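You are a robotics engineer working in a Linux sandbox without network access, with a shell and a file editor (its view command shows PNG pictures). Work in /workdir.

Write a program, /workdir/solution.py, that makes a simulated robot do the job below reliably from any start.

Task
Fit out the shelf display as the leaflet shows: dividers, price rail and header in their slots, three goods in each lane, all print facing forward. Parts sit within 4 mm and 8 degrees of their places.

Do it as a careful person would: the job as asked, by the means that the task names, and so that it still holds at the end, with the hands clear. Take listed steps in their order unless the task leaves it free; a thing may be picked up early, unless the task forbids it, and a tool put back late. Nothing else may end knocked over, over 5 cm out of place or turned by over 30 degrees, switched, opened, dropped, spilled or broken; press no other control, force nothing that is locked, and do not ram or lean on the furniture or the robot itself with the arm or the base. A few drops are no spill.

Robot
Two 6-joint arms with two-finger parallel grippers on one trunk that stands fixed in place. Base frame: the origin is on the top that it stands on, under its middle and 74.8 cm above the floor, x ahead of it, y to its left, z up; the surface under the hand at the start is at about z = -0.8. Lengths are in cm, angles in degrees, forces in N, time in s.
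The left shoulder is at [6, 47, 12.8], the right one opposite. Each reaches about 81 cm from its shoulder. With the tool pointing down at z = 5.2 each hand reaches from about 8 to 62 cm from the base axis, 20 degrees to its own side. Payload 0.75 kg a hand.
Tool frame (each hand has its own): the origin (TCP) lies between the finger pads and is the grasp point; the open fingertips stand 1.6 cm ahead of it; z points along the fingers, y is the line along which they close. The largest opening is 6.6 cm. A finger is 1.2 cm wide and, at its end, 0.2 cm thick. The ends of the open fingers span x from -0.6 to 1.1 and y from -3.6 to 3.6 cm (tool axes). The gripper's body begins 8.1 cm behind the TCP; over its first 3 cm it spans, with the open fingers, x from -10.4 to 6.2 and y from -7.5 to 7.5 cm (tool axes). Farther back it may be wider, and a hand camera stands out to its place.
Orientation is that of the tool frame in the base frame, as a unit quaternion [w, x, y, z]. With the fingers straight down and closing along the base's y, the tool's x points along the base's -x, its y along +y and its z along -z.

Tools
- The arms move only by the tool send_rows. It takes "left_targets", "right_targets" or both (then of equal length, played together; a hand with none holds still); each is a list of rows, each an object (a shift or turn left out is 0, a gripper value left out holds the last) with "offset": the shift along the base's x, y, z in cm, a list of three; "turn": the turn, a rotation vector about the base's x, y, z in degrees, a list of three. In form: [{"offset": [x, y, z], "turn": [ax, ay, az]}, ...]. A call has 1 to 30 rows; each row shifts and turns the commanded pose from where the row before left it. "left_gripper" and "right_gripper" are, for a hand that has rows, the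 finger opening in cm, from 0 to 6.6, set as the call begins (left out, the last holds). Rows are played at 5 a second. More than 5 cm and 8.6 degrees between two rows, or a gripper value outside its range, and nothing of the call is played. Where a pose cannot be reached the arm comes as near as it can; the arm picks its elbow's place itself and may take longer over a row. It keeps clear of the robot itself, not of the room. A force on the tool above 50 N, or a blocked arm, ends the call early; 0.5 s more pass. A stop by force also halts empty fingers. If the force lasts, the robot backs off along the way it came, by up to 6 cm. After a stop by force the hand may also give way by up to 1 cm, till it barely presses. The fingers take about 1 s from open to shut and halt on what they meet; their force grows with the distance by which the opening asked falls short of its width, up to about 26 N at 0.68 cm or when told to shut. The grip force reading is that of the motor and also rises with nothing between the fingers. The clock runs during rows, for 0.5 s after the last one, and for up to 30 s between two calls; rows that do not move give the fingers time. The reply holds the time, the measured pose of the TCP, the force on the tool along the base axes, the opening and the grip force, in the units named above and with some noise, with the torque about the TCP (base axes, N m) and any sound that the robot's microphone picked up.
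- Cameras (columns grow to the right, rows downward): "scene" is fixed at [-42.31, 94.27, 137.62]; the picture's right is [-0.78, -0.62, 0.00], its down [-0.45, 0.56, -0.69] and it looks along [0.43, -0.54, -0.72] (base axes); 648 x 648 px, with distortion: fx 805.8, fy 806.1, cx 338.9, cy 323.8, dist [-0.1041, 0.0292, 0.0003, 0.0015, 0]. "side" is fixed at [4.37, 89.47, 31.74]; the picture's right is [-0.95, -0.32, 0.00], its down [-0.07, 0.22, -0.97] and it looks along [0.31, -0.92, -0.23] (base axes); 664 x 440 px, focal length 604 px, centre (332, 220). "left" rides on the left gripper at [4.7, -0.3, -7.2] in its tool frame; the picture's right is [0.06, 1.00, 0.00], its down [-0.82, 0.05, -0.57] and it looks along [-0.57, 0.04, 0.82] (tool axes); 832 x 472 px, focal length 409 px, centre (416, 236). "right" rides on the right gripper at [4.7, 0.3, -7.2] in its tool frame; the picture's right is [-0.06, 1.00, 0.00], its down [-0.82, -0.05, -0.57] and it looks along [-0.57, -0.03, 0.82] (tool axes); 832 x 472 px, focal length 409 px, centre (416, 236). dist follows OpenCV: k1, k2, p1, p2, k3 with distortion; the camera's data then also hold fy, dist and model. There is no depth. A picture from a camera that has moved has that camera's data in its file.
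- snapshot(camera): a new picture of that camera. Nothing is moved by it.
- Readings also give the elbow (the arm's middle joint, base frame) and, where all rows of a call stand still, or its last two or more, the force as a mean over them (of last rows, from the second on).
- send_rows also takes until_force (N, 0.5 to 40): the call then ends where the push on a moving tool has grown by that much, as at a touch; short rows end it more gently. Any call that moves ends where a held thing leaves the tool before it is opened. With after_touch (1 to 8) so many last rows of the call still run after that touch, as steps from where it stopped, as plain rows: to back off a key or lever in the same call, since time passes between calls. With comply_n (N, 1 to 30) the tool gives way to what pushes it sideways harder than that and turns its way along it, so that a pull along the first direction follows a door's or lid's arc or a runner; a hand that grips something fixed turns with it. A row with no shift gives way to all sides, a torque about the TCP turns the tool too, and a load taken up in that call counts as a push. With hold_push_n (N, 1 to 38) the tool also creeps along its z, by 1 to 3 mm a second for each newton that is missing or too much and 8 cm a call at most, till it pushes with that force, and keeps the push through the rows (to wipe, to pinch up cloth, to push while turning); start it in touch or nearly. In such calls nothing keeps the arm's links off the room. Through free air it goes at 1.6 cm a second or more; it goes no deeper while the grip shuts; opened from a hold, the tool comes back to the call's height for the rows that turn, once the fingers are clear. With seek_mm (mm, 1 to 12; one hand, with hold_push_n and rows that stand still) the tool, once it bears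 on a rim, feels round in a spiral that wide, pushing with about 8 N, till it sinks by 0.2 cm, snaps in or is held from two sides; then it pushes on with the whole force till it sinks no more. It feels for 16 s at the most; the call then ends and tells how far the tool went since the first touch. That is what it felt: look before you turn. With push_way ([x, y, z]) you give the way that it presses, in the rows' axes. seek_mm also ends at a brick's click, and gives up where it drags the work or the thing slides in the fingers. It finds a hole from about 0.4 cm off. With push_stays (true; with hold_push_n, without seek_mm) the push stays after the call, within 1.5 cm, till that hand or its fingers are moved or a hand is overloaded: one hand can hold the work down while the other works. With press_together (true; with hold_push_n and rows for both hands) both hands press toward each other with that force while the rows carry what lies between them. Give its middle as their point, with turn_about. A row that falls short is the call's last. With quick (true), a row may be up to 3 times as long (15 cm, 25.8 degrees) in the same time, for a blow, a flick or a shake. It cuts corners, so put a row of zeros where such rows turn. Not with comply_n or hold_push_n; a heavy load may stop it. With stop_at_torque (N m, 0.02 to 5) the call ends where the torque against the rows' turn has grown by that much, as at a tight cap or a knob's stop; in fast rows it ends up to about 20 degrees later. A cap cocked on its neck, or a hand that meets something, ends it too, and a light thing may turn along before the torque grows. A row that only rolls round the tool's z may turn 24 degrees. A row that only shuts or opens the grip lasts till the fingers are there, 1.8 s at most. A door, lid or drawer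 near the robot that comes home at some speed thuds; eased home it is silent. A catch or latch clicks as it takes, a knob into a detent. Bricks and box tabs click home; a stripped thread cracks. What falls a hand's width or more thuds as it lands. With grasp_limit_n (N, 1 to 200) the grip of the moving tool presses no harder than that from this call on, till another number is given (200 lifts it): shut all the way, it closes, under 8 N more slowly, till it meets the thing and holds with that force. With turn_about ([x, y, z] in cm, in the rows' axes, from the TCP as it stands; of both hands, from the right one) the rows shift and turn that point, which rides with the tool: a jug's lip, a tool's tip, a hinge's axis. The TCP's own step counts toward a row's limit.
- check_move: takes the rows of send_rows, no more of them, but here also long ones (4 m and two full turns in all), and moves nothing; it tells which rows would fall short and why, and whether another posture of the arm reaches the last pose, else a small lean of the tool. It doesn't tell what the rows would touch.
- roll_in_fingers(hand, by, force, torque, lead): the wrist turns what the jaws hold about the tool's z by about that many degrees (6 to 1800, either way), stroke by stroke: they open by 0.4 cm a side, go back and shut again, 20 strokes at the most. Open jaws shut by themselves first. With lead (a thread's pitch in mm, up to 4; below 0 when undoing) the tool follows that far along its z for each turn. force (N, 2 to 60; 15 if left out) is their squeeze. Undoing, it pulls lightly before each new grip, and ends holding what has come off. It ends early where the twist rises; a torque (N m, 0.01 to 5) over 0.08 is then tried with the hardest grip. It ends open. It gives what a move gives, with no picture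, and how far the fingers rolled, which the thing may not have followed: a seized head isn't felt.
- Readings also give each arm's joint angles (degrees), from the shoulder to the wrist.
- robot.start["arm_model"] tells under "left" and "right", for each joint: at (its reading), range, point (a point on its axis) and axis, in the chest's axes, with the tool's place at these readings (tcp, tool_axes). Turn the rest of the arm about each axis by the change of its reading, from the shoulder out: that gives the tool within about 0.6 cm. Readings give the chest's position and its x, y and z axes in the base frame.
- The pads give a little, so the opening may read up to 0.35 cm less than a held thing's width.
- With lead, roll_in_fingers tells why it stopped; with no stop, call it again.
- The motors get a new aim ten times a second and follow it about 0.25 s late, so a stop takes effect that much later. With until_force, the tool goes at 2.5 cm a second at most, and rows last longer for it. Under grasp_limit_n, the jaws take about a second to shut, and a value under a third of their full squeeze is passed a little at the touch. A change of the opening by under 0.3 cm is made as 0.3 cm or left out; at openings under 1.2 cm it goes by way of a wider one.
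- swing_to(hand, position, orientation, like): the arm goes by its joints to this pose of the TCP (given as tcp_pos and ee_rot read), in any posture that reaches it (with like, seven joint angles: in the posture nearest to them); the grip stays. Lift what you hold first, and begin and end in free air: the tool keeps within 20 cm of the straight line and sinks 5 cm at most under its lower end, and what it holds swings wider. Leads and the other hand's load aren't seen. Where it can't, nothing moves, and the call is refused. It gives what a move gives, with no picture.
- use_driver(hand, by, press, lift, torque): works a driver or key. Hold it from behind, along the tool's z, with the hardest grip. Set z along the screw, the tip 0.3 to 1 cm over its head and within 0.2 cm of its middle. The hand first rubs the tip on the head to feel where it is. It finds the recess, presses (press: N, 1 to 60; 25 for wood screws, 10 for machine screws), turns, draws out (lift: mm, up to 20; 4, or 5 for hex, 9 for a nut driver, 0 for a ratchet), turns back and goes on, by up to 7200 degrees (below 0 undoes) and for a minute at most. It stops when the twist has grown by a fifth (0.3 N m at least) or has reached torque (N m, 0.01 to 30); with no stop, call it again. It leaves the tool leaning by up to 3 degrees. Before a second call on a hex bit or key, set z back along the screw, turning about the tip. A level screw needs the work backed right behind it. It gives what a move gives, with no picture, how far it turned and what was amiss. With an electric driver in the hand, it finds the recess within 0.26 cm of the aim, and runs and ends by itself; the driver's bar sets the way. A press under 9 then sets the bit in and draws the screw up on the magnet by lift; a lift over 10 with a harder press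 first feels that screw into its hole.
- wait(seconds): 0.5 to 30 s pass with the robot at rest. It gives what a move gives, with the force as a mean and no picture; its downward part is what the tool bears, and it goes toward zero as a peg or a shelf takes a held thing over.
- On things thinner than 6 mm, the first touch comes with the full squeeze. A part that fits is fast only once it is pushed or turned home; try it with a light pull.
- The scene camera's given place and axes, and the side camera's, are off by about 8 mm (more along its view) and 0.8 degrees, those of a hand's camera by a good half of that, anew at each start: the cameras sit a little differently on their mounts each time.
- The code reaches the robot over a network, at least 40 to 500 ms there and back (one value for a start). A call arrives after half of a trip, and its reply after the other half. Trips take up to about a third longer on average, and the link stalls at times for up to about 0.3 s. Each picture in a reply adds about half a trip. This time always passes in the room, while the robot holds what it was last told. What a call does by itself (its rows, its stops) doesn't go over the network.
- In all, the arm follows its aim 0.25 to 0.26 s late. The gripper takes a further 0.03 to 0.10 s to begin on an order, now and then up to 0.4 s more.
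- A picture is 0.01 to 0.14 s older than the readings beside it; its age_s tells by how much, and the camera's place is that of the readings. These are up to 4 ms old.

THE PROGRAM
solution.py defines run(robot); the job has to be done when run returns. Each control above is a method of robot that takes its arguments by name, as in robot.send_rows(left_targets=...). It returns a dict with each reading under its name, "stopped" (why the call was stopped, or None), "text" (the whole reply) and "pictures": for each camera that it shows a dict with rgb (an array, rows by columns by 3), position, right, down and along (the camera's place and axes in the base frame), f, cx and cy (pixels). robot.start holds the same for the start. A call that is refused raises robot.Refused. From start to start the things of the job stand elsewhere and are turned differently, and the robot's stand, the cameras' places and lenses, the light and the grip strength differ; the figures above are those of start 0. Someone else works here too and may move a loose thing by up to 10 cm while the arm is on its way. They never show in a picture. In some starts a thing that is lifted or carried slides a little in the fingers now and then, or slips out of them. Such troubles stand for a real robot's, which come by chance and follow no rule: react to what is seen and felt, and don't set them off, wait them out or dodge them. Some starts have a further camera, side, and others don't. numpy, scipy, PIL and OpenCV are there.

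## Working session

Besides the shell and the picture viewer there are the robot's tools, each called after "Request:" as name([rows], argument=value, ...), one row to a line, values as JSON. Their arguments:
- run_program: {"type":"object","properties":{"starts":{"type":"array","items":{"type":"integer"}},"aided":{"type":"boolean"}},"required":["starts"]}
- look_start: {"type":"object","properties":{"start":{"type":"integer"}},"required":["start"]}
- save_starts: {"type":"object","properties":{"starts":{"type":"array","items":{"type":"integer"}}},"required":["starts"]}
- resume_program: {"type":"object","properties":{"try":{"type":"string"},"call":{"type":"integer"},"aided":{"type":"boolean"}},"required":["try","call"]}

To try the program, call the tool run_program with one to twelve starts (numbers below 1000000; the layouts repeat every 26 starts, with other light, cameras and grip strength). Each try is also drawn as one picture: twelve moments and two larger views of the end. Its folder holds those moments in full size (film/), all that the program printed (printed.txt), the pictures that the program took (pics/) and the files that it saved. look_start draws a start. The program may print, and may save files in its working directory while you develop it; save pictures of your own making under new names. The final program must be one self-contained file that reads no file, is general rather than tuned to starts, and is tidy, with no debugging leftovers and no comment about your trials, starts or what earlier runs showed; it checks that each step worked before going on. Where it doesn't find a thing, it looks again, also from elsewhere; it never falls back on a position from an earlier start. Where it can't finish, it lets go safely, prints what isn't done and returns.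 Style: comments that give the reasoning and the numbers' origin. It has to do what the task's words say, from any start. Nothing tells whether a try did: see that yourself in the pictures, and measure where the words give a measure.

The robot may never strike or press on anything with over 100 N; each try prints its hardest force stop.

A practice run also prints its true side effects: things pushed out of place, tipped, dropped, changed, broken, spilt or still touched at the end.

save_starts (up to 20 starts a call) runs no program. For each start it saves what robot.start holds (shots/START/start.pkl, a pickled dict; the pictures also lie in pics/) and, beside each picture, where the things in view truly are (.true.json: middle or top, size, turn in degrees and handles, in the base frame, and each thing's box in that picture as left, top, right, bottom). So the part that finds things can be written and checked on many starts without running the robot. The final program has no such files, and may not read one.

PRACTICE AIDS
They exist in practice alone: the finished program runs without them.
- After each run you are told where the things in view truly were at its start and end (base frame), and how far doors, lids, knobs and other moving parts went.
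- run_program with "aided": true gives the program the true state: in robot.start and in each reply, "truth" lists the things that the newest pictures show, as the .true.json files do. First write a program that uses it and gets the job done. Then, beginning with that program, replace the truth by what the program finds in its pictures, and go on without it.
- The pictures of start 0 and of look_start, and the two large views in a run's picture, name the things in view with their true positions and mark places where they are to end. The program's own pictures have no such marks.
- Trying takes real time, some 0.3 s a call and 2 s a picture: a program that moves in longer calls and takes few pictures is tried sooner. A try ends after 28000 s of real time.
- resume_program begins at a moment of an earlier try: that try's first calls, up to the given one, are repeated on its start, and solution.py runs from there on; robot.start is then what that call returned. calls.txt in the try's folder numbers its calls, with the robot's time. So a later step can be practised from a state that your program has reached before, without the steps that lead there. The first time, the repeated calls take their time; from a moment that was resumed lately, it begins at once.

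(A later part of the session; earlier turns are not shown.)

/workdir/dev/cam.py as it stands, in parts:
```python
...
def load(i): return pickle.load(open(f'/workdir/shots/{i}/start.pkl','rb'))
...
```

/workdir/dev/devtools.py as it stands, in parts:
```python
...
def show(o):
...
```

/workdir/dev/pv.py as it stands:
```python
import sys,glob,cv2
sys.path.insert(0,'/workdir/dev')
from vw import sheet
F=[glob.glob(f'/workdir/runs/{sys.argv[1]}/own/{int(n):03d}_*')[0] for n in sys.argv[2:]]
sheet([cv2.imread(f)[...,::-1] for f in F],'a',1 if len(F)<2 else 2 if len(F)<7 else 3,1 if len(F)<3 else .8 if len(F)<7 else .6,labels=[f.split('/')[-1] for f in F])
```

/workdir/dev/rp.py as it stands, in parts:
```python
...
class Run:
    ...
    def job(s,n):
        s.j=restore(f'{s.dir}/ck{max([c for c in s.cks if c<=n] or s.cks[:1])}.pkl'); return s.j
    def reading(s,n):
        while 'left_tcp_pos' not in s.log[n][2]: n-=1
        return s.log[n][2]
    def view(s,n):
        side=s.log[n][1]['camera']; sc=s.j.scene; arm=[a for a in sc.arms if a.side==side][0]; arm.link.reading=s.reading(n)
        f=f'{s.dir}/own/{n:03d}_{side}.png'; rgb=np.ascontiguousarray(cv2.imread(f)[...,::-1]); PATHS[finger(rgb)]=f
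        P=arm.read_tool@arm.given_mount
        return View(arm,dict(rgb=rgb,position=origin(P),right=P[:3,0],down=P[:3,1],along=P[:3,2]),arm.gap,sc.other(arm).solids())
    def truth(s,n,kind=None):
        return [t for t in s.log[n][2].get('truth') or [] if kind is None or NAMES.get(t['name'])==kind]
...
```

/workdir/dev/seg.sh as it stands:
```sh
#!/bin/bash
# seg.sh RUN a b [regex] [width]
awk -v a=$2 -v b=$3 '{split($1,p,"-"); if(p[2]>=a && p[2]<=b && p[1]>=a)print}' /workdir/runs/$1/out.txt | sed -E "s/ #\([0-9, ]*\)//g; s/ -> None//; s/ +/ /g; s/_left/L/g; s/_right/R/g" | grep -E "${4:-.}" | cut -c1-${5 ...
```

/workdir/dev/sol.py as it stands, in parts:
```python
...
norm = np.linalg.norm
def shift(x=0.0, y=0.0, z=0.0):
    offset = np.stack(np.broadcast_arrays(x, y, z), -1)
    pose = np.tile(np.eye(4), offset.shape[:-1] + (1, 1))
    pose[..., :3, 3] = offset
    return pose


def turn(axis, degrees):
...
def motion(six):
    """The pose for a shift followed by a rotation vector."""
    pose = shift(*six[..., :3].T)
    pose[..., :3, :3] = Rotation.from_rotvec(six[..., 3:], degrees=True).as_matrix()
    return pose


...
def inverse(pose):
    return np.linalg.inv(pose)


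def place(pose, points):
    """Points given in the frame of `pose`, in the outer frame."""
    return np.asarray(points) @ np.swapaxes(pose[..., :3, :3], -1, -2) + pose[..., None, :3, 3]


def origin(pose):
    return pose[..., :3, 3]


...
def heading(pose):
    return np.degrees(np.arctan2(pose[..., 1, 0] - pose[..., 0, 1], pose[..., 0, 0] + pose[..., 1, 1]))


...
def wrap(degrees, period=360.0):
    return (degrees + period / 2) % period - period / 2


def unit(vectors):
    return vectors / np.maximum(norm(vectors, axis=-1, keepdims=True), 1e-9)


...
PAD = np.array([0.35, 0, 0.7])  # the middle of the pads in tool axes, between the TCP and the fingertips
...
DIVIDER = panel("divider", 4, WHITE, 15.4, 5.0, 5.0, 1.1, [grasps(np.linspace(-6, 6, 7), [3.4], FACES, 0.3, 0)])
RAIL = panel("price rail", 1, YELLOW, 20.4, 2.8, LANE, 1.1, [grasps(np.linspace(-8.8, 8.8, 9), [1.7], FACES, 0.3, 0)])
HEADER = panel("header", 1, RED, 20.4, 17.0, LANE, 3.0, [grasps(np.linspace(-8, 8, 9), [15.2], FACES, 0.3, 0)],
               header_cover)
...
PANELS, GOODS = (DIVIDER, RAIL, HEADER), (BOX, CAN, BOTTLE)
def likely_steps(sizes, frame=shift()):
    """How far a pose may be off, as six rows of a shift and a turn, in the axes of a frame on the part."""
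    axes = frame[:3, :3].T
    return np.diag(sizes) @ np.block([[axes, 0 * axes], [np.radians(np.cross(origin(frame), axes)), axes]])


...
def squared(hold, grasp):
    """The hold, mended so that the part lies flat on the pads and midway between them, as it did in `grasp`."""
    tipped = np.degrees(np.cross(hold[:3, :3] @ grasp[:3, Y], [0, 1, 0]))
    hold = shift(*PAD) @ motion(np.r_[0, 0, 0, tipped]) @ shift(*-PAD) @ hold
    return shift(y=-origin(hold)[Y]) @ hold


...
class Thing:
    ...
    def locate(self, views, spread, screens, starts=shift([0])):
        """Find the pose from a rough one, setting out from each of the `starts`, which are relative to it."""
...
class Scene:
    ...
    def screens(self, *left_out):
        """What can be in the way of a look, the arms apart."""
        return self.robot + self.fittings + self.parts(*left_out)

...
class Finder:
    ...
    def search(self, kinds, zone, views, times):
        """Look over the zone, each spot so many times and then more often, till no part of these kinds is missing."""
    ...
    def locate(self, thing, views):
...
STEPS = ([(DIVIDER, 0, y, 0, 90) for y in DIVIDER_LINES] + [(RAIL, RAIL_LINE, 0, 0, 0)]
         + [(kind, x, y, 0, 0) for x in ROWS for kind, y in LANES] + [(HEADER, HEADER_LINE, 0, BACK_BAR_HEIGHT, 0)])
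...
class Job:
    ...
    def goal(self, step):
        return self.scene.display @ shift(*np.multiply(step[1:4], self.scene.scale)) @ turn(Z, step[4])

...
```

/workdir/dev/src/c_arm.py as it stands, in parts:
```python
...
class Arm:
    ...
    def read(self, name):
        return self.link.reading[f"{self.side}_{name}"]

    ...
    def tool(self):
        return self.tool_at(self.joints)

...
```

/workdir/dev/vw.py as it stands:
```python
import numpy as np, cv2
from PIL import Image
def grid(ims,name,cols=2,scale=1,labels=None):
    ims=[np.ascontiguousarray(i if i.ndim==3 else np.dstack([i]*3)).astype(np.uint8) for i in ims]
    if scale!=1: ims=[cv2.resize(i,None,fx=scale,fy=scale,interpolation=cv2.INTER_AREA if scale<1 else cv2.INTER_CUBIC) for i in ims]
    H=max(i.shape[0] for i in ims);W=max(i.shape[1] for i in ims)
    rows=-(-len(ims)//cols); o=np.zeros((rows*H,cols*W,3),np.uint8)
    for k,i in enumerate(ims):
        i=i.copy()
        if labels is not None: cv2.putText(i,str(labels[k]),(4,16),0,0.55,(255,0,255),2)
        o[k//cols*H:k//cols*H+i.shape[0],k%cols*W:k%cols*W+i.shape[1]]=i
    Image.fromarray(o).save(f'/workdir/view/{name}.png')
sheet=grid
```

```bash
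cd /workdir/dev; cat > th.py <<'EOF'
"""th.py RUN side kind a b: hand, force and the truth of the nearest such thing, per call (display frame of calibrated)"""
from rp import *
R=Run(sys.argv[1]); side=sys.argv[2]; a,b=map(int,sys.argv[4:6]); j=R.job(a); S=j.scene; A=[x for x in S.arms if x.side==side][0]; D=inverse(S.display)
for n in range(a,b+1):
    name,args,r=R.log[n]; A.link.reading=R.reading(n); s=''
    if name=='send_rows' and side+'_targets' in args: s=f"{show(D@A.tool)} F{np.round(A.read('force'))} g{A.gap}"
    T=R.truth(n,sys.argv[3])
    if T and name=='snapshot':
        t=min(T,key=lambda t:norm(origin(A.tool)-t['centre'])); s+=f"   truth {place(D,[t['centre']])[0]} yaw {wrap(t['yaw']+90-heading(S.display),90):.1f} tilt {t['tilt']} rel {(t['centre']-origin(A.tool))@S.display[:3,:3]} ft {t['foot_top_z']}"
    if s: print(n,s)
EOF
python3 th.py 033_start69 right 'price rail' 261 330; python3 pv.py 033_start69 279 280 287 288
```

```text
261    truth [-4.02  0.67 20.3 ] yaw 3.1 tilt 18 rel [ -9.35   6.59 -13.82] ft [16.8, 26.3]
262 <0.49 -3.00 29.75 h-145.8 l158.5> F[4. 3. 2.] g6.61
263 <-3.53 -2.18 26.65 h-85.2 l162.6> F[3. 4. 3.] g6.61
264    truth [-4.02  0.67 20.2 ] yaw 3.1 tilt 18 rel [-0.49  2.85 -6.44] ft [16.8, 26.3]
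265 <-3.56 -2.11 26.66 h-85.1 l162.4> F[3. 2. 2.] g2.04
266 <-3.85 -0.47 21.68 h-83.9 l162.4> F[1. 0. 1.] g2.04
267 <-3.68 -0.36 21.44 h-83.9 l162.4> F[-2. -1. -1.] g2.04
268 <-3.65 -0.37 21.36 h-84.5 l162.6> F[-3. -2.  0.] g0.17
273 <-8.29 -0.40 18.13 h14.4 l179.9> F[-0. -3.  0.] g0.17
274 <-8.49 -0.59 4.62 h-138.9 l179.4> F[-0. -3.  1.] g0.17
279    truth [-8.69 -0.01  3.3 ] yaw 0.1 tilt 0 rel [-0.2   0.58 -1.31] ft [2.7, 6.6]
280    truth [-8.69 -0.01  3.3 ] yaw 0.1 tilt 0 rel [-0.2   0.58 -1.31] ft [2.7, 6.6]
281 <-8.13 0.07 4.45 h-1.1 l179.8> F[-2. -3. -0.] g0.17
282 <-7.78 0.14 4.18 h-105.3 l179.6> F[-0.  0.  0.] g0.17
283 <-7.80 0.11 4.08 h-122.2 l179.7> F[-0. -1.  1.] g0.17
284 <-7.84 0.02 4.03 h-146.6 l179.9> F[-1. -1. -0.] g0.17
285 <-7.79 0.13 3.25 h-114.2 l179.7> F[-0. -2.  5.] g0.17
286 <-7.77 0.27 3.14 h-118.9 l179.1> F[-2. -3. 17.] g0.17
287    truth [-7.97  0.88  1.9 ] yaw 0.1 tilt 0 rel [-0.21  0.61 -1.24] ft [1.4, 5.1]
288    truth [-7.97  0.88  1.9 ] yaw 0.1 tilt 0 rel [-0.21  0.61 -1.24] ft [1.4, 5.1]
289 <-7.71 0.54 2.78 h-100.0 l178.5> F[-2. -5. 18.] g0.17
290    truth [-7.9  1.   1.9] yaw 0.1 tilt 0 rel [-0.19  0.46 -0.88] ft [1.4, 5.1]
291    truth [-7.9  1.   1.9] yaw 0.1 tilt 0 rel [-0.19  0.46 -0.88] ft [1.4, 5.1]
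292 <-7.69 0.82 2.07 h-103.2 l177.7> F[-2. -1. 16.] g0.17
293    truth [-7.92  1.1   1.9 ] yaw 0.1 tilt 0 rel [-0.23  0.27 -0.17] ft [1.4, 5.1]
294    truth [-7.92  1.1   1.9 ] yaw 0.1 tilt 0 rel [-0.23  0.27 -0.17] ft [1.4, 5.1]
295 <-7.67 0.79 3.76 h-105.2 l177.7> F[-1. -0.  0.] g0.17
296    truth [-7.92  1.1   3.6 ] yaw 0.1 tilt 0 rel [-0.26  0.31 -0.16] ft [3.1, 6.8]
297    truth [-7.92  1.1   3.6 ] yaw 0.1 tilt 0 rel [-0.26  0.31 -0.16] ft [3.1, 6.8]
298 <-8.27 0.58 3.29 h-85.0 l178.9> F[0. 0. 2.] g0.17
299 <-7.79 0.48 3.09 h-86.3 l179.1> F[-1. -0.  1.] g0.17
300 <-7.77 0.53 3.07 h-91.9 l178.8> F[0. 1. 2.] g0.17
301 <-7.77 0.53 3.04 h-84.6 l178.9> F[-0.  1. -0.] g0.17
302 <-7.81 0.43 2.86 h-84.0 l178.9> F[0. 0. 0.] g0.17
303 <-7.78 0.50 2.08 h-87.8 l178.7> F[-0. -2.  6.] g0.17
304 <-7.79 0.59 1.86 h-106.6 l178.3> F[-2. -5. 16.] g0.17
305    truth [-7.95  0.78  1.9 ] yaw 0.1 tilt 1 rel [-0.17  0.19  0.04] ft [1.4, 5.1]
306    truth [-7.95  0.78  1.9 ] yaw 0.1 tilt 1 rel [-0.17  0.19  0.04] ft [1.4, 5.1]
307 <-7.75 0.69 1.55 h-104.5 l177.9> F[-4. -7. 20.] g0.03
308    truth [-7.95  0.78  2.  ] yaw 0.1 tilt 0 rel [-0.2   0.09  0.45] ft [1.4, 5.2]
309    truth [-7.95  0.78  2.  ] yaw 0.1 tilt 0 rel [-0.2   0.09  0.45] ft [1.4, 5.2]
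310 <-7.69 0.94 1.54 h-110.6 l176.9> F[-3. -8. 30.] g0.03
311    truth [-7.92  1.1   2.  ] yaw 0.1 tilt 1 rel [-0.23  0.15  0.46] ft [1.3, 5.2]
312    truth [-7.92  1.1   2.  ] yaw 0.1 tilt 1 rel [-0.23  0.15  0.46] ft [1.3, 5.2]
313 <-7.76 0.88 3.17 h-101.8 l177.2> F[-0.  0.  0.] g0.03
314    truth [-7.9  1.   3.6] yaw 0.1 tilt 2 rel [-0.14  0.11  0.44] ft [3.0, 6.8]
315    truth [-7.9  1.   3.6] yaw 0.1 tilt 2 rel [-0.14  0.11  0.44] ft [3.0, 6.8]
316 <-8.03 0.67 2.64 h-117.8 l178.2> F[0. 0. 1.] g0.03
317 <-7.77 0.50 2.23 h-109.9 l179.0> F[-2. -2.  1.] g0.03
318 <-7.62 0.57 2.29 h-114.9 l178.6> F[ 1.  2. -1.] g0.03
319 <-7.62 0.67 1.57 h-116.5 l178.2> F[-0. -1.  8.] g0.03
320 <-7.57 0.83 1.55 h-115.0 l177.5> F[-2. -5. 19.] g0.03
321    truth [-7.78  0.92  2.  ] yaw 0.1 tilt 2 rel [-0.21  0.09  0.45] ft [1.3, 5.2]
322    truth [-7.78  0.92  2.  ] yaw 0.1 tilt 2 rel [-0.21  0.09  0.45] ft [1.3, 5.2]
323 <-7.54 1.00 1.55 h-112.6 l176.8> F[-2. -7. 24.] g0.03
324    truth [-7.73  1.14  2.  ] yaw 0.1 tilt 2 rel [-0.18  0.14  0.45] ft [1.3, 5.3]
325    truth [-7.73  1.14  2.  ] yaw 0.1 tilt 2 rel [-0.18  0.14  0.45] ft [1.3, 5.3]
326 <-7.53 1.02 1.55 h-110.8 l176.1> F[-3. -7. 27.] g0.03
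327    truth [-7.73  1.14  2.  ] yaw 0.1 tilt 1 rel [-0.19  0.12  0.45] ft [1.3, 5.3]
328    truth [-7.73  1.14  2.  ] yaw 0.1 tilt 1 rel [-0.19  0.12  0.45] ft [1.3, 5.3]
329 <-7.61 0.87 3.16 h-110.5 l176.2> F[-1. -0.  0.] g0.03
330    truth [-7.8   1.02  3.6 ] yaw 0.1 tilt 2 rel [-0.19  0.15  0.44] ft [3.0, 6.9]
```

View /workdir/view/a.png

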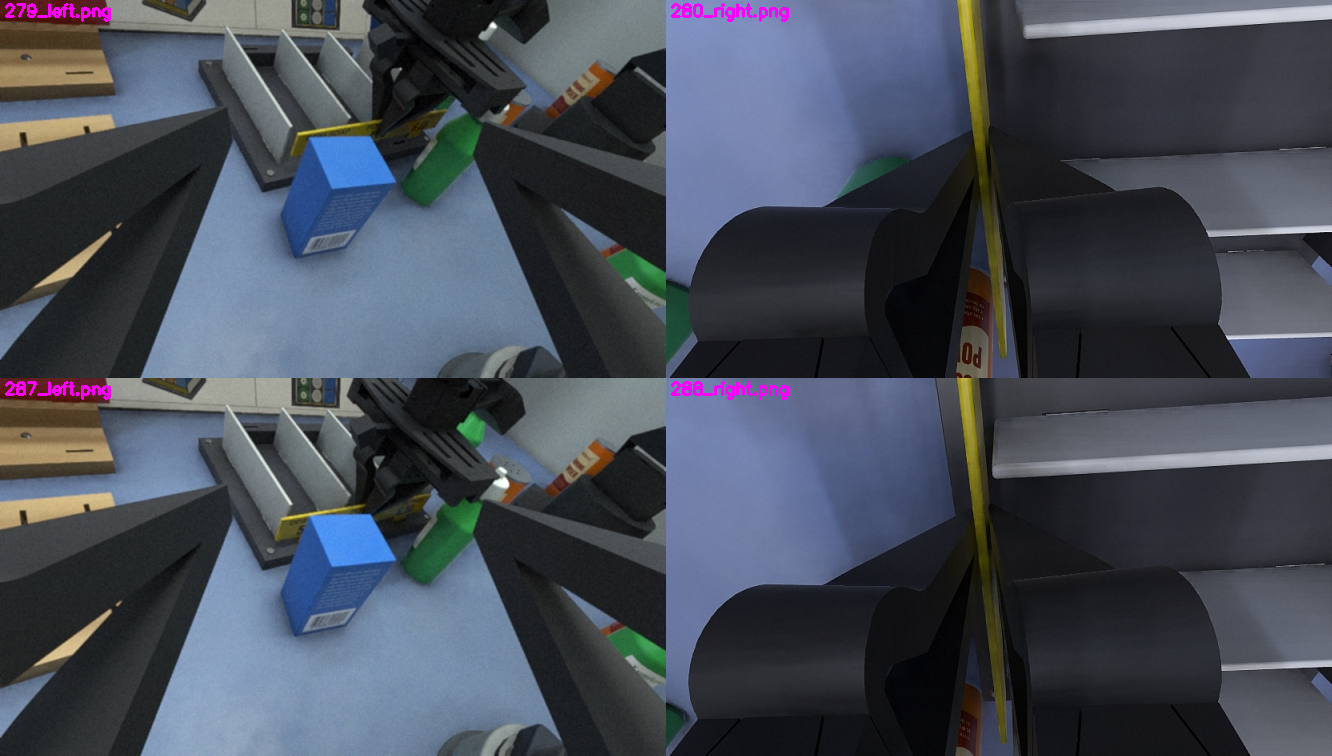

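```bash
cd /workdir/dev; cat >> rp.py <<'EOF'
def frame(R):
    """truth -> calibrated frame, from what is seated at the end"""
    j=R.job(9999); S=j.scene; P=[];Q=[];W=[]
    for st in STEPS:
        if st not in j.done: continue
        g=j.goal(st); c=place(g,[[0,0,(st[0].bottom+st[0].height)/2*S.scale]])[0]
        for n in sorted(R.log,reverse=True):
            T=[t for t in R.truth(n,st[0].name) if norm(c-t['centre'])<2.2 and t['tilt']<2]
            if T: break
        if T: P.append(c);Q.append(T[0]['centre']);W.append([1,1,1] if st[0] in (DIVIDER,RAIL) else [0,0,1])
    P=np.array(P);Q=np.array(Q); C=shift(*P.mean(0))
    f=lambda x:C@motion(x)@inverse(C)
    return f(least_squares(lambda x:np.r_[((place(f(x),Q)-P)*W).ravel(),x[3:]*.02],np.zeros(6),loss='cauchy',f_scale=.1).x)
def parse(s):
    x,y,z,h,l=map(float,re.findall(r'-?[\d.]+',s)); return shift(x,y,z)@turn(Z,h)
EOF
cat > t47.py <<'EOF'
"""errors of the panels' measured holds, and number of probes"""
from rp import *
rows=[]
for d in sorted(glob.glob(f'/workdir/runs/{sys.argv[1]}_*')):
    if not os.path.exists(d+'/log.pkl'): continue
    R=Run(os.path.basename(d)); out=open(d+'/out.txt').read()
    if not R.cks or len(R.job(9999).done)<4: continue
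    G=frame(R); S=R.j.scene; L=out.split('\n')
    for a,b,res in re.findall(r'^ *(\d+)-(\d+) +insert .*-> (.*)',out,re.M):
        a,b=int(a),int(b); m=re.search(rf'^ *{a}-(\d+) +bring (\w+) (<.*?>)',out,re.M); n=int(m[1]); goal=parse(m[3])
        loc=re.findall(rf'^ *{n}-{n} +locate ([a-z ]+)(<.*?>) \[(.*?)\] .*\] (<.*?>)',out,re.M)
        if not loc: continue
        kind=[k for k in PANELS if k.name==loc[0][0]][0]; mid=[[0,0,(kind.bottom+kind.height)/2*S.scale]]
        pre,post=(place(parse(loc[0][k]),mid)[0] for k in (1,3))
        T=[t for k in (n,n-1) for t in R.truth(k,kind.name) if norm(pre-t['centre'])<3]
        if not T: continue
        c=place(G,[T[0]['centre']])[0]; ax=goal[:3,:3]
        probes=len([1 for x in re.findall(r'^ *(\d+)-\d+ +put .* 0.080',out,re.M) if a<=int(x)<b])
        v=R.view(int(loc[0][2].split('_')[0])); sight=unit(origin(v.pose)-c)@ax
        rows.append((d[14:],a,kind.name[:3],m[2][0],probes,(pre-c)@ax*10,(post-c)@ax*10,wrap(heading(parse(loc[0][3]))-T[0]['yaw']-90-heading(G),180),np.abs(sight)))
pickle.dump(rows,open('t47.pkl','wb'))
for k in ('div','pri','hea'):
    r=[x for x in rows if x[2]==k]; print(k,len(r),'probes',np.bincount([x[4] for x in r]))
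    for i,w in ((5,'pre '),(6,'post')):
        E=np.array([x[i] for x in r]); print(w,'mean',E.mean(0),'rms',np.sqrt((E**2).mean(0)),'p90',np.quantile(abs(E),.9,axis=0),'max',abs(E).max(0))
for x in rows:
    if x[4]>2 or abs(x[6]).max()>3.5 or abs(x[5]).max()>4.5: print(*x[:5],x[5].round(1),x[6].round(1),round(x[7],1),x[8].round(2))
EOF
python3 t47.py '0[23]?'
```

```text
div 151 probes [  1 119  19   4   4   1   1   0   0   0   0   0   2]
pre  mean [ 0.09 -0.24  0.2 ] rms [0.64 2.44 1.56] p90 [1.06 1.48 2.  ] max [ 2.55 20.36  6.96]
post mean [ 0.06 -0.67 -0.2 ] rms [0.64 3.63 0.94] p90 [1.01 1.32 1.48] max [ 2.29 39.35  3.54]
pri 39 probes [ 0 28  2  1  0  0  5  0  0  0  0  1  2]
pre  mean [0.27 0.22 0.36] rms [0.68 1.54 1.64] p90 [1.09 2.09 2.35] max [1.76 6.21 5.26]
post mean [ 0.24 -0.53  0.1 ] rms [0.67 1.53 1.79] p90 [1.12 2.67 3.  ] max [1.84 4.32 4.73]
hea 32 probes [ 0 18  3  1  7  1  0  0  0  1  0  1]
pre  mean [ 0.03 -0.18  0.62] rms [0.69 1.9  3.46] p90 [1.16 2.66 2.09] max [ 1.69  7.84 17.56]
post mean [-0.11  0.54 -0.08] rms [1.52 1.6  0.85] p90 [1.86 2.59 1.34] max [5.78 4.48 2.03]
026_start10 76 div r 6 [-0.5 -0.2  0.2] [-0.6 -1.1 -0.6] -0.1 [0.79 0.09 0.6 ]
026_start10 1775 hea l 4 [ 0.2 -0.6 -0.6] [-0.7  2.3 -0.1] 0.1 [0.41 0.89 0.19]
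026_start13 144 div l 0 [ 0.4 -2.8  6.2] [0.4 1.7 0.4] -0.1 [0.73 0.02 0.68]
026_start13 286 pri r 11 [-1.5  2.7 -0. ] [-1.2  3.   3.9] 0.1 [0.46 0.7  0.55]
026_start14 171 div l 5 [-0.  -0.9 -0.3] [-0.1 -0.8  0.1] 0.0 [0.69 0.19 0.7 ]
026_start14 336 pri r 6 [ 0.2  0.1 -2.3] [-0.3 -1.7 -2.8] -0.6 [0.46 0.79 0.41]
026_start15 160 div l 1 [0.1 0.5 5.5] [-0.4  0.4  0.5] -0.1 [0.74 0.29 0.61]
026_start15 256 pri r 1 [0.7 0.7 4. ] [ 0.7 -0.9 -4.7] -0.0 [0.41 0.71 0.57]
026_start7 88 div r 4 [-2.1  0.2  0.1] [-2.  -0.8 -2.1] -0.5 [0.79 0.05 0.61]
026_start7 280 pri r 3 [ 1.1 -1.4  4.1] [ 1.2 -0.6  1.8] -0.3 [0.6 0.1 0.8]
026_start7 1045 hea l 4 [-0.3 -1.6  1.4] [ 3.3  2.1 -0.6] 0.6 [0.7  0.25 0.67]
026_start9 274 pri r 6 [0.9 1.3 0.2] [ 0.7 -2.3 -1.6] 0.6 [0.42 0.86 0.28]
027_start43 209 div l 3 [ 0.7 -1.5  0.7] [ 0.8 -0.3 -0.8] 0.1 [0.79 0.07 0.61]
027_start43 347 pri r 6 [ 0.1  1.  -0.5] [ 0.2 -3.2 -3.3] -0.3 [0.47 0.68 0.56]
027_start45 246 pri r 6 [0.2 2.1 0.9] [ 0.3 -1.7 -0.7] 0.1 [0.47 0.8  0.38]
027_start46 732 hea l 4 [-0.3 -1.  -0.6] [-1.2  0.7 -0.9] -0.2 [0.4  0.76 0.52]
027_start47 807 hea l 3 [ 0.6 -7.8 -1.4] [ 2.4 -4.5  0.1] 0.9 [0.46 0.73 0.49]
027_start48 970 hea r 4 [ 0.1 -0.4  0.1] [ 0.2 -1.5 -1.6] -0.1 [0.23 0.56 0.79]
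027_start50 269 pri r 6 [-0.2  0.1 -1.5] [-0.1 -0.7  2.9] -0.9 [0.51 0.52 0.69]
027_start50 944 hea l 4 [ 1.7 -0.9  0.2] [-0.  -2.6  0.3] -0.5 [0.33 0.89 0.33]
029_start42 1042 hea l 11 [-0.6  1.8 -2.2] [-1.5  1.7 -0.9] 0.5 [0.4  0.68 0.62]
030_start34 197 div l 1 [-0.9  1.8  4.6] [-0.7 -0.6  1.2] -0.3 [0.68 0.02 0.73]
030_start34 1012 hea l 9 [1.3 0.8 0.3] [ 5.8 -0.2 -1.5] 0.8 [0.59 0.19 0.79]
030_start37 203 div l 1 [ 0.1 -1.1  7. ] [ 0.2 -1.3 -0.1] 0.3 [0.83 0.11 0.55]
030_start37 1235 hea l 5 [-1.  -0.3 -0.1] [-0.9 -0.2 -0.6] -0.3 [0.72 0.2  0.66]
030_start40 80 div r 4 [-1.3  1.9  3.3] [-1.3  0.1 -1. ] 0.4 [0.73 0.2  0.66]
030_start44 140 div l 3 [ 0.6  0.1 -0.6] [ 0.3 -0.9  0.2] -0.1 [0.73 0.09 0.68]
030_start44 288 pri r 1 [1.7 0.5 5.3] [ 1.3  0.2 -0. ] -0.2 [0.6  0.5  0.62]
033_start60 120 div l 12 [ 1.1 -0.7  2.8] [  0.9 -18.8  -0.9] 0.0 [0.58 0.23 0.78]
033_start60 221 div l 12 [  1.  -20.4  -1.2] [  0.6 -39.3  -0.2] 0.1 [0.57 0.28 0.77]
033_start60 629 div l 1 [  0.3 -18.5   5.4] [ 0.3  0.5 -0.9] -0.1 [0.68 0.02 0.74]
033_start60 1310 hea l 1 [ 0.3  1.3 17.6] [-0.4  0.3  1.2] 0.0 [0.4  0.37 0.84]
033_start61 252 pri r 12 [0.7 0.6 0.4] [ 0.5 -4.3 -0.4] 0.5 [0.42 0.86 0.28]
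033_start61 352 pri r 1 [ 0.3 -6.2 -1.2] [ 0.2 -2.6 -2.2] -0.1 [0.42 0.53 0.74]
033_start62 72 div r 4 [-0.6 -1.2 -0.1] [-0.6 -0.5  0.4] 0.0 [0.72 0.18 0.66]
033_start62 188 div l 3 [ 1.1 -0.8  0.1] [ 0.9 -0.3 -3.3] 0.7 [0.67 0.39 0.63]
033_start62 258 div l 1 [ 0.7 -0.1 -0.1] [ 0.9  0.4 -3.5] -0.1 [0.69 0.36 0.63]
033_start63 200 div l 3 [ 0.9 -0.6 -0.6] [ 1.1 -1.3 -1.2] -0.1 [0.72 0.09 0.69]
033_start65 185 div l 1 [1.2 0.1 5. ] [ 1.3 -0.6 -0.5] 0.0 [0.72 0.03 0.69]
033_start65 688 hea l 1 [0.6 2.7 6.7] [ 0.2  0.5 -0.2] 0.1 [0.39 0.54 0.75]
033_start66 77 div r 4 [-0.9  0.7  4.2] [-1.2 -0.6 -0.9] -0.0 [0.85 0.16 0.51]
033_start66 870 hea l 4 [-0.1 -1.  -0.2] [-1.2  1.1  1.2] -0.0 [0.24 0.87 0.42]
033_start68 863 hea l 4 [ 0.9  1.1 -0.3] [ 0.7  0.7 -0.3] -0.3 [0.4  0.48 0.78]
033_start69 270 pri r 12 [ 0.5  0.2 -0.3] [ 0.6 -4.3 -4.7] 0.0 [0.46 0.68 0.57]
```

```bash
cd /workdir/dev; cat > t48.py <<'EOF'
"""press_home stages: force and true standing out"""
from rp import *
import collections
C=collections.Counter(); F=collections.defaultdict(list)
for d in sorted(glob.glob(f'/workdir/runs/{sys.argv[1]}_*')):
    if not os.path.exists(d+'/log.pkl'): continue
    R=Run(os.path.basename(d)); out=open(d+'/out.txt').read()
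    if not R.cks or len(R.job(9999).done)<4: continue
    G=frame(R); S=R.j.scene; shown=0
    for a,b,side,g,res in re.findall(r'^ *(\d+)-(\d+) +press_home (\w+) (<.*?>).*-> (.*)',out,re.M):
        a,b=int(a),int(b); g=parse(g); l=origin(inverse(S.display)@g)
        if abs(l[1])>12: continue
        kind=HEADER if l[2]>1 else RAIL if l[0]<-5 else DIVIDER; c=place(g,[[0,0,(kind.bottom+kind.height)/2*S.scale]])[0]; s=[]
        for n in range(a+1,b+1):
            if R.log[n][0]=='send_rows':
                T=[t for k in (n+1,n+2) for t in R.truth(k,kind.name) if norm(c-t['centre'])<5]
                s.append((round(R.log[n][2][side+'_force'][2]),round(float(place(G,[T[0]['centre']])[0,2]-c[2])*10) if T else None))
        f0=R.log[a][2][side+'_force'][2]; C[kind.name,len(s),res[:4]]+=1
        if len(s)==1: F[kind.name].append((f0,s[0][0],s[0][1] or 0))
        elif shown<3: shown+=1; print(d[14:],a,kind.name[:3],round(f0),s,res[:5])
print(C)
for k,v in F.items(): print(k,np.quantile(v,[0,.1,.5,.9,1],axis=0).T.ravel())
EOF
python3 t48.py '0[23]?'; ./seg.sh 033_start60 120 135 'locate|watch' 200|head; ./seg.sh 033_start62 110 135 'locate|inspect' 200 | head -8
```

```text
026_start10 1812 hea 1 [(7, 0), (12, 0), (7, 1)] True 
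026_start13 165 div 1 [(10, 0), (11, 0)] True 
026_start13 359 pri 5 [(12, 0), (19, 0), (5, 3)] False
026_start13 401 pri 2 [(16, 0), (4, 4), (25, 0)] True 
026_start15 125 div 1 [(6, 0), (11, 0), (14, 0)] True 
026_start15 954 hea 2 [(8, 0), (5, 0), (12, 0)] True 
026_start7 306 pri 2 [(11, 1), (11, 1), (22, 1)] True 
027_start43 288 pri 2 [(15, 0), (4, 1), (6, 5)] False
027_start43 360 pri 8 [(20, 10), (23, 10), (29, 10)] False
027_start43 376 pri 10 [(19, 10), (25, 10), (27, 10)] False
027_start50 281 pri 2 [(11, 0), (20, 0), (24, 0)] False
027_start50 328 pri 2 [(10, 0), (15, 0), (24, 0)] True 
027_start51 297 pri 1 [(17, 0), (20, 0), (28, 0)] True 
030_start34 1070 hea 3 [(16, 28), (17, 28), (18, 28)] False
030_start34 1102 hea 4 [(14, 27), (2, 0)] True 
030_start40 1076 hea 0 [(6, 0), (9, 0), (12, 0)] True 
033_start61 362 pri 6 [(15, 7), (14, 0)] True 
033_start62 200 div 8 [(15, 11), (19, 11), (19, 11)] False
033_start62 217 div 6 [(13, 11), (16, 11), (18, 11)] False
033_start66 310 pri 2 [(20, 0), (31, 0), (36, 0)] True 
033_start67 97 div 1 [(10, 0), (16, 0), (18, 0)] True 
033_start69 285 pri 5 [(17, 11), (18, 11), (16, 11)] False
033_start69 303 pri 6 [(16, 11), (20, 12), (30, 12)] False
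033_start69 319 pri 8 [(19, 12), (24, 12), (27, 12)] False
033_start70 285 pri 3 [(13, 0), (13, 0), (17, 0)] True 
Counter({('divider', 1, 'True'): 145, ('price rail', 1, 'True'): 29, ('header', 1, 'True'): 28, ('price rail', 3, 'Fals'): 15, ('price rail', 3, 'True'): 6, ('header', 3, 'True'): 3, ('divider', 3, 'True'): 2, ('divider', 3, 'Fals'): 2, ('divider', 2, 'True'): 1, ('header', 3, 'Fals'): 1, ('header', 2, 'True'): 1, ('price rail', 2, 'True'): 1})
divider [-0.3   0.6   1.3   2.16  4.2   4.    6.    9.   12.   14.   -1.    0.    0.    0.    1.  ]
price rail [-0.3   0.46  1.1   2.22  5.6   2.    6.   11.   13.2  16.    0.    0.    0.    0.    2.  ]
header [-0.4  0.2  1.2  1.9  2.5  1.   3.7  5.5  9.3 11.  -1.   0.   0.   1.   1. ]
 122-124 watch left [<35.09 -1.49 4.41 h-168.8 l170.2>,<35.09 -1.49 16.41 h-168.8 l170.2>] -> [124R] 
 125-125 locate divider<35.26 -1.29 2.95 h101.1 l0.3> [124R,125L] [35] -> [0.411,0.073,0.000,True] <37.04 -0.96 2.58 h101.1 l0.4> 
 125-125 locate divider<35.26 -1.29 2.95 h101.1 l0.3> [124R,125L] [35] -> [0.410,0.053,0.000,True] <37.09 -0.96 2.50 h101.2 l2.0> 
 125-125 locate divider<35.26 -1.29 2.95 h101.1 l0.3> [124R,125L] [35] -> [0.411,-0.012,-0.000,False] <35.15 -1.33 2.67 h101.2 l1.1> 
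 133-133 locate divider<35.90 -1.74 3.31 h101.0 l1.6> [132R,133L] [35] -> [0.383,-0.009,0.000,False] <35.89 -1.76 3.29 h101.2 l1.5> 
 133-133 locate divider<35.90 -1.74 3.31 h101.0 l1.6> [132R,133L] [35] -> [0.392,-0.031,0.000,False] <35.71 -1.79 3.31 h101.1 l1.4> 
 133-133 locate divider<35.90 -1.74 3.31 h101.0 l1.6> [132R,133L] [35] -> [0.386,-0.025,0.000,False] <35.87 -1.76 3.31 h101.1 l1.4> 
 118-118 locate divider<34.96 -9.34 1.09 h98.5 l0.2> [115R,118R] [35] -> [0.578,0.833,0.000,True] <35.04 -9.25 0.99 h98.8 l0.1> 
 118-118 locate box<41.84 -20.31 -0.50 h70.2 l0.0> [115R,118R] [35] -> [0.697,0.671,0.029,True] <41.95 -20.34 -0.51 h70.3 l0.0> 
 118-118 locate bottle<33.28 -18.31 -0.34 h9.0 l0.0> [115R,118R] [33] -> [0.617,0.562,0.064,True] <33.32 -18.37 -0.34 h8.9 l0.0> 
 112-118 inspect divider<34.96 -9.34 1.09 h98.5 l0.2> 
 123-123 locate divider<24.53 22.25 1.09 h98.8 l0.4> [121L,123L] [35] -> [0.443,-0.159,0.000,False] <24.61 22.14 1.01 h98.8 l0.3> 
 118-123 inspect divider<24.53 22.25 1.09 h98.8 l0.4> -> !! Setback('a divider is not where it was') (0.6s)
 134-134 locate divider<38.38 11.23 1.07 h95.8 l0.0> [126L,128L,131L,134L] [35] -> [0.263,0.224,0.000,False] <42.00 9.93 1.09 h100.0 l0.3> 
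 134-134 locate divider<29.24 11.44 1.07 h98.8 l0.0> [126L,128L,131L,134L] [35] -> [0.292,-0.757,-0.370,False] <30.70 11.40 1.36 h98.1 l1.5> 
```

```bash
cd /workdir/dev; python3 pv.py 033_start60 124 125; cp ../view/a.png ../view/b.png; python3 pv.py 033_start62 121 123; python3 -c "
import cv2,numpy as np
cv2.imwrite('/workdir/view/a.png',np.vstack([cv2.imread('/workdir/view/b.png'),cv2.imread('/workdir/view/a.png')]))"
```

```text
(no output)
```

View /workdir/view/a.png

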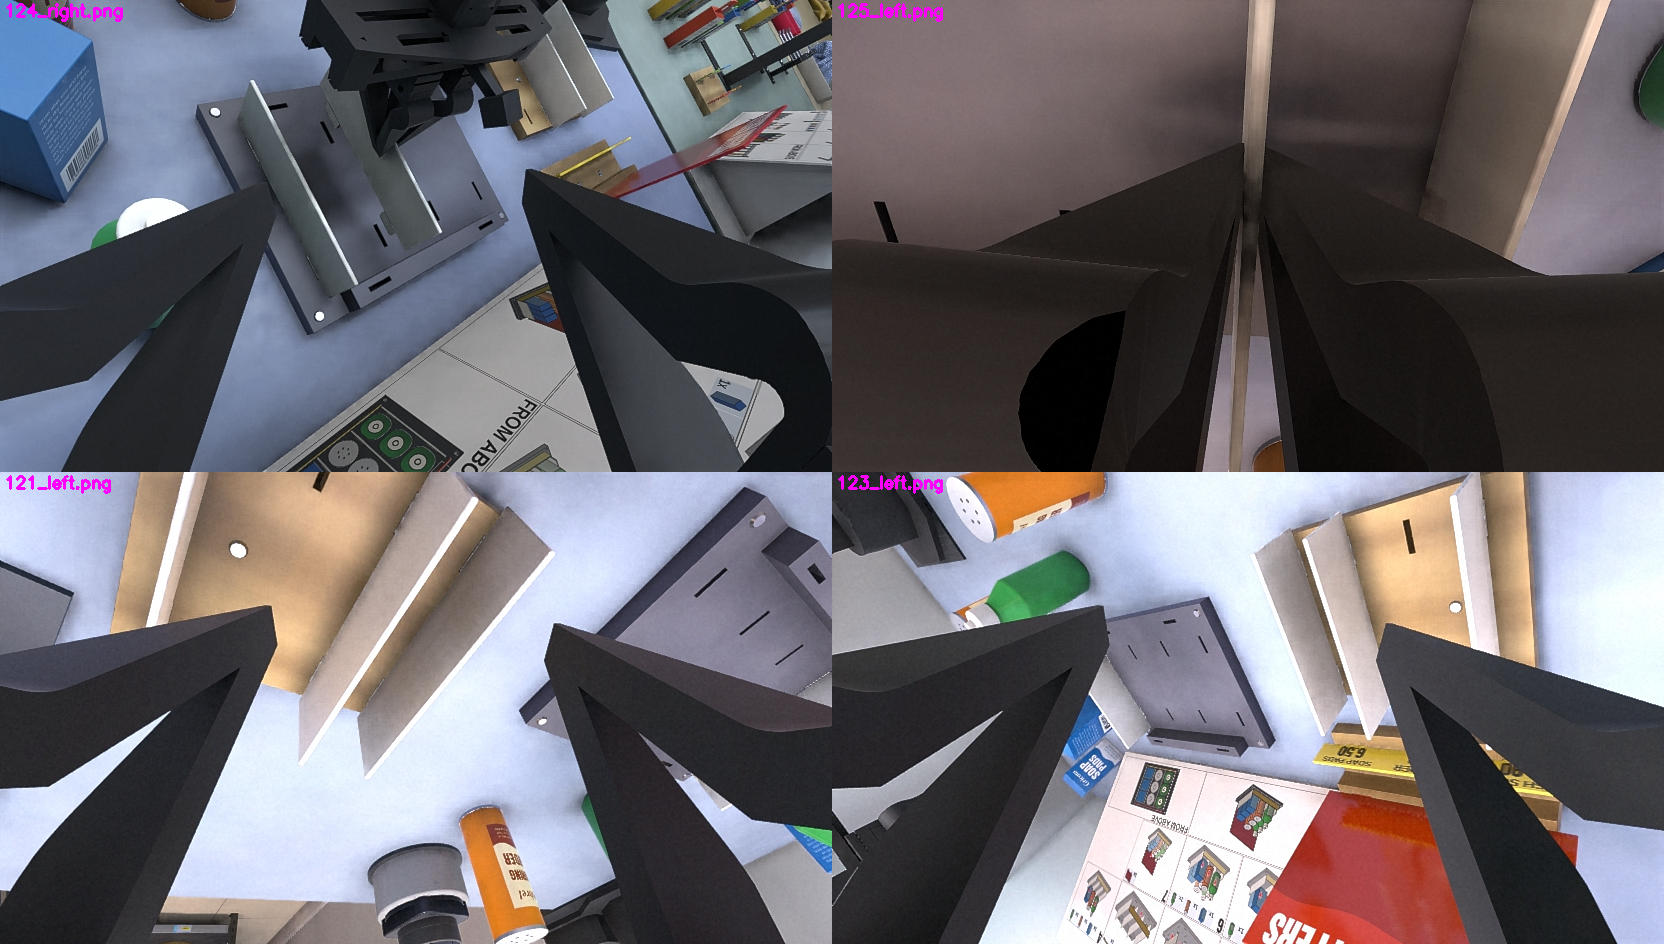

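```bash
cd /workdir/dev; cat > t49.py <<'EOF'
"""replay of the panels' hold measurement with options"""
from rp import *
def measure(w,arm,views,sideways,tilt,across,vs):
    thing,hold=arm.load,squared(arm.hold,arm.grip_used.grasp); pads=inverse(hold)@shift(*PAD); sl=np.array([0,-1.3,1.3])
    nearby=shift(z=sl) if vs else shift(y=sl*sideways)
    thing.pose=arm.tool@hold; spread=likely_steps([.6,across,.6,tilt,.5,.4],pads); spread[:3,Y]*=sideways
    e=thing.locate(views,spread,w.scene.screens(thing),nearby).edges
    return (thing.pose if e>.33 else arm.tool@arm.hold),e
OPT=[(1,.4,.06,0),(.15,.4,.06,0),(.15,.1,.06,1),(0,.1,.06,1),(0.07,.1,.03,1)]
rows=[]
for d in sorted(glob.glob(f'/workdir/runs/{sys.argv[1]}_*')):
    if not os.path.exists(d+'/log.pkl'): continue
    R=Run(os.path.basename(d)); out=open(d+'/out.txt').read()
    if not R.cks or len(R.job(9999).done)<4: continue
    G=frame(R); last=-99
    for a,b,res in re.findall(r'^ *(\d+)-(\d+) +insert .*-> (.*)',out,re.M):
        a,b=int(a),int(b); m=re.search(rf'^ *{a}-(\d+) +bring (\w+) (<.*?>)',out,re.M); n=int(m[1]); goal=parse(m[3])
        retry=a-last<9; last=b
        loc=re.findall(rf'^ *{n}-{n} +locate ([a-z ]+)(<.*?>) \[(.*?)\] .*\] (<.*?>)',out,re.M)
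        if not loc or a not in R.cks or retry: continue
        j=R.job(a); S=j.scene; arm=[x for x in S.arms if x.side==m[2]][0]; kind=arm.load.kind; mid=[[0,0,(kind.bottom+kind.height)/2*S.scale]]
        Thing.placed=False
        views=[R.view(int(v.split('_')[0])) for v in loc[0][2].split(',')]; pre=place(arm.tool@arm.hold,mid)[0]
        T=[t for k in (n,n-1) for t in R.truth(k,kind.name) if norm(pre-t['centre'])<3]
        if not T: continue
        c=place(G,[T[0]['centre']])[0]; ax=goal[:3,:3]; P=[measure(j.worker,arm,views,*o) for o in OPT]
        rows.append((d[14:],a,kind.name[:3],np.array([pre]+[place(p,mid)[0] for p,e in P]).__sub__(c)@ax*10,[e for p,e in P],np.abs(unit(origin(views[0].pose)-c)@ax)))
pickle.dump(rows,open('t49.pkl','wb'))
for k in ('div','pri','hea'):
    E=np.array([x[3] for x in rows if x[2]==k]); print(k,len(E))
    for i,o in enumerate(['pre']+OPT): print(f'{str(o):22}','rms',np.sqrt((E[:,i]**2).mean(0)),'p90',np.quantile(abs(E[:,i]),.9,axis=0),'max',abs(E[:,i]).max(0))
for x in rows:
    if abs(x[3][[0,4],1]).max()>2.8: print(*x[:3],x[3][:,1].round(1),x[3][:,2].round(1),np.round(x[4],2),x[5])
EOF
time python3 t49.py '0[23]?'
```

```text
div 148
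pre                    rms [0.63 0.97 1.51] p90 [0.98 1.52 1.93] max [2.56 4.25 6.91]
(1, 0.4, 0.06, 0)      rms [0.64 1.77 1.15] p90 [0.95 1.2  1.63] max [ 2.52 19.22  6.15]
(0.15, 0.4, 0.06, 0)   rms [0.64 0.93 1.16] p90 [0.98 1.53 1.63] max [2.54 2.77 6.15]
(0.15, 0.1, 0.06, 1)   rms [0.64 0.69 1.2 ] p90 [0.96 1.05 1.78] max [2.55 2.77 6.15]
(0, 0.1, 0.06, 1)      rms [0.64 0.96 1.3 ] p90 [0.95 1.51 1.85] max [2.53 4.2  6.15]
(0.07, 0.1, 0.03, 1)   rms [0.64 0.83 1.24] p90 [0.95 1.2  1.84] max [2.59 3.34 6.15]
pri 38
pre                    rms [0.7  1.19 1.65] p90 [1.1  1.77 2.41] max [1.84 2.74 5.22]
(1, 0.4, 0.06, 0)      rms [0.66 1.21 1.48] p90 [1.08 2.03 2.63] max [1.73 2.98 4.04]
(0.15, 0.4, 0.06, 0)   rms [0.67 1.14 1.53] p90 [1.08 1.74 2.83] max [1.82 4.05 4.04]
(0.15, 0.1, 0.06, 1)   rms [0.67 0.86 1.56] p90 [1.12 1.24 2.7 ] max [1.79 3.07 4.13]
(0, 0.1, 0.06, 1)      rms [0.67 1.2  1.56] p90 [1.11 1.79 2.87] max [1.76 2.78 4.1 ]
(0.07, 0.1, 0.03, 1)   rms [0.67 1.01 1.59] p90 [1.1  1.55 2.73] max [1.81 2.83 4.24]
hea 32
pre                    rms [0.6  1.88 3.46] p90 [0.91 2.48 2.12] max [ 1.39  7.81 17.54]
(1, 0.4, 0.06, 0)      rms [0.95 1.29 1.05] p90 [0.96 2.03 1.62] max [4.15 3.21 1.99]
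(0.15, 0.4, 0.06, 0)   rms [0.95 1.33 0.97] p90 [1.08 1.91 1.45] max [4.4  4.2  1.61]
(0.15, 0.1, 0.06, 1)   rms [0.48 1.46 0.87] p90 [0.62 1.64 1.34] max [1.3  6.23 1.77]
(0, 0.1, 0.06, 1)      rms [0.51 1.63 1.  ] p90 [0.76 1.6  1.51] max [1.28 7.6  1.98]
(0.07, 0.1, 0.03, 1)   rms [0.48 1.53 0.97] p90 [0.74 1.52 1.31] max [1.21 7.15 2.08]
026_start15 944 hea [-3.   1.2  1.2  0.8 -0.9  0.5] [ 3.4 -1.7 -1.4 -0.6  1.1 -0.5] [0.56 0.58 0.57 0.47 0.55] [0.25 0.51 0.83]
027_start46 101 div [4.2 0.6 2.4 2.  4.2 3.3] [-0.5 -0.  -0.1  0.  -0.   0. ] [0.65 0.58 0.62 0.43 0.49] [0.86 0.07 0.5 ]
027_start47 807 hea [-7.8 -2.7 -4.2 -6.2 -7.6 -7.2] [-1.5  0.1  0.5  0.3  0.7  0.4] [0.66 0.55 0.41 0.37 0.37] [0.46 0.73 0.49]
real	1m47.904s
user	1m46.849s
sys	0m0.648s
```

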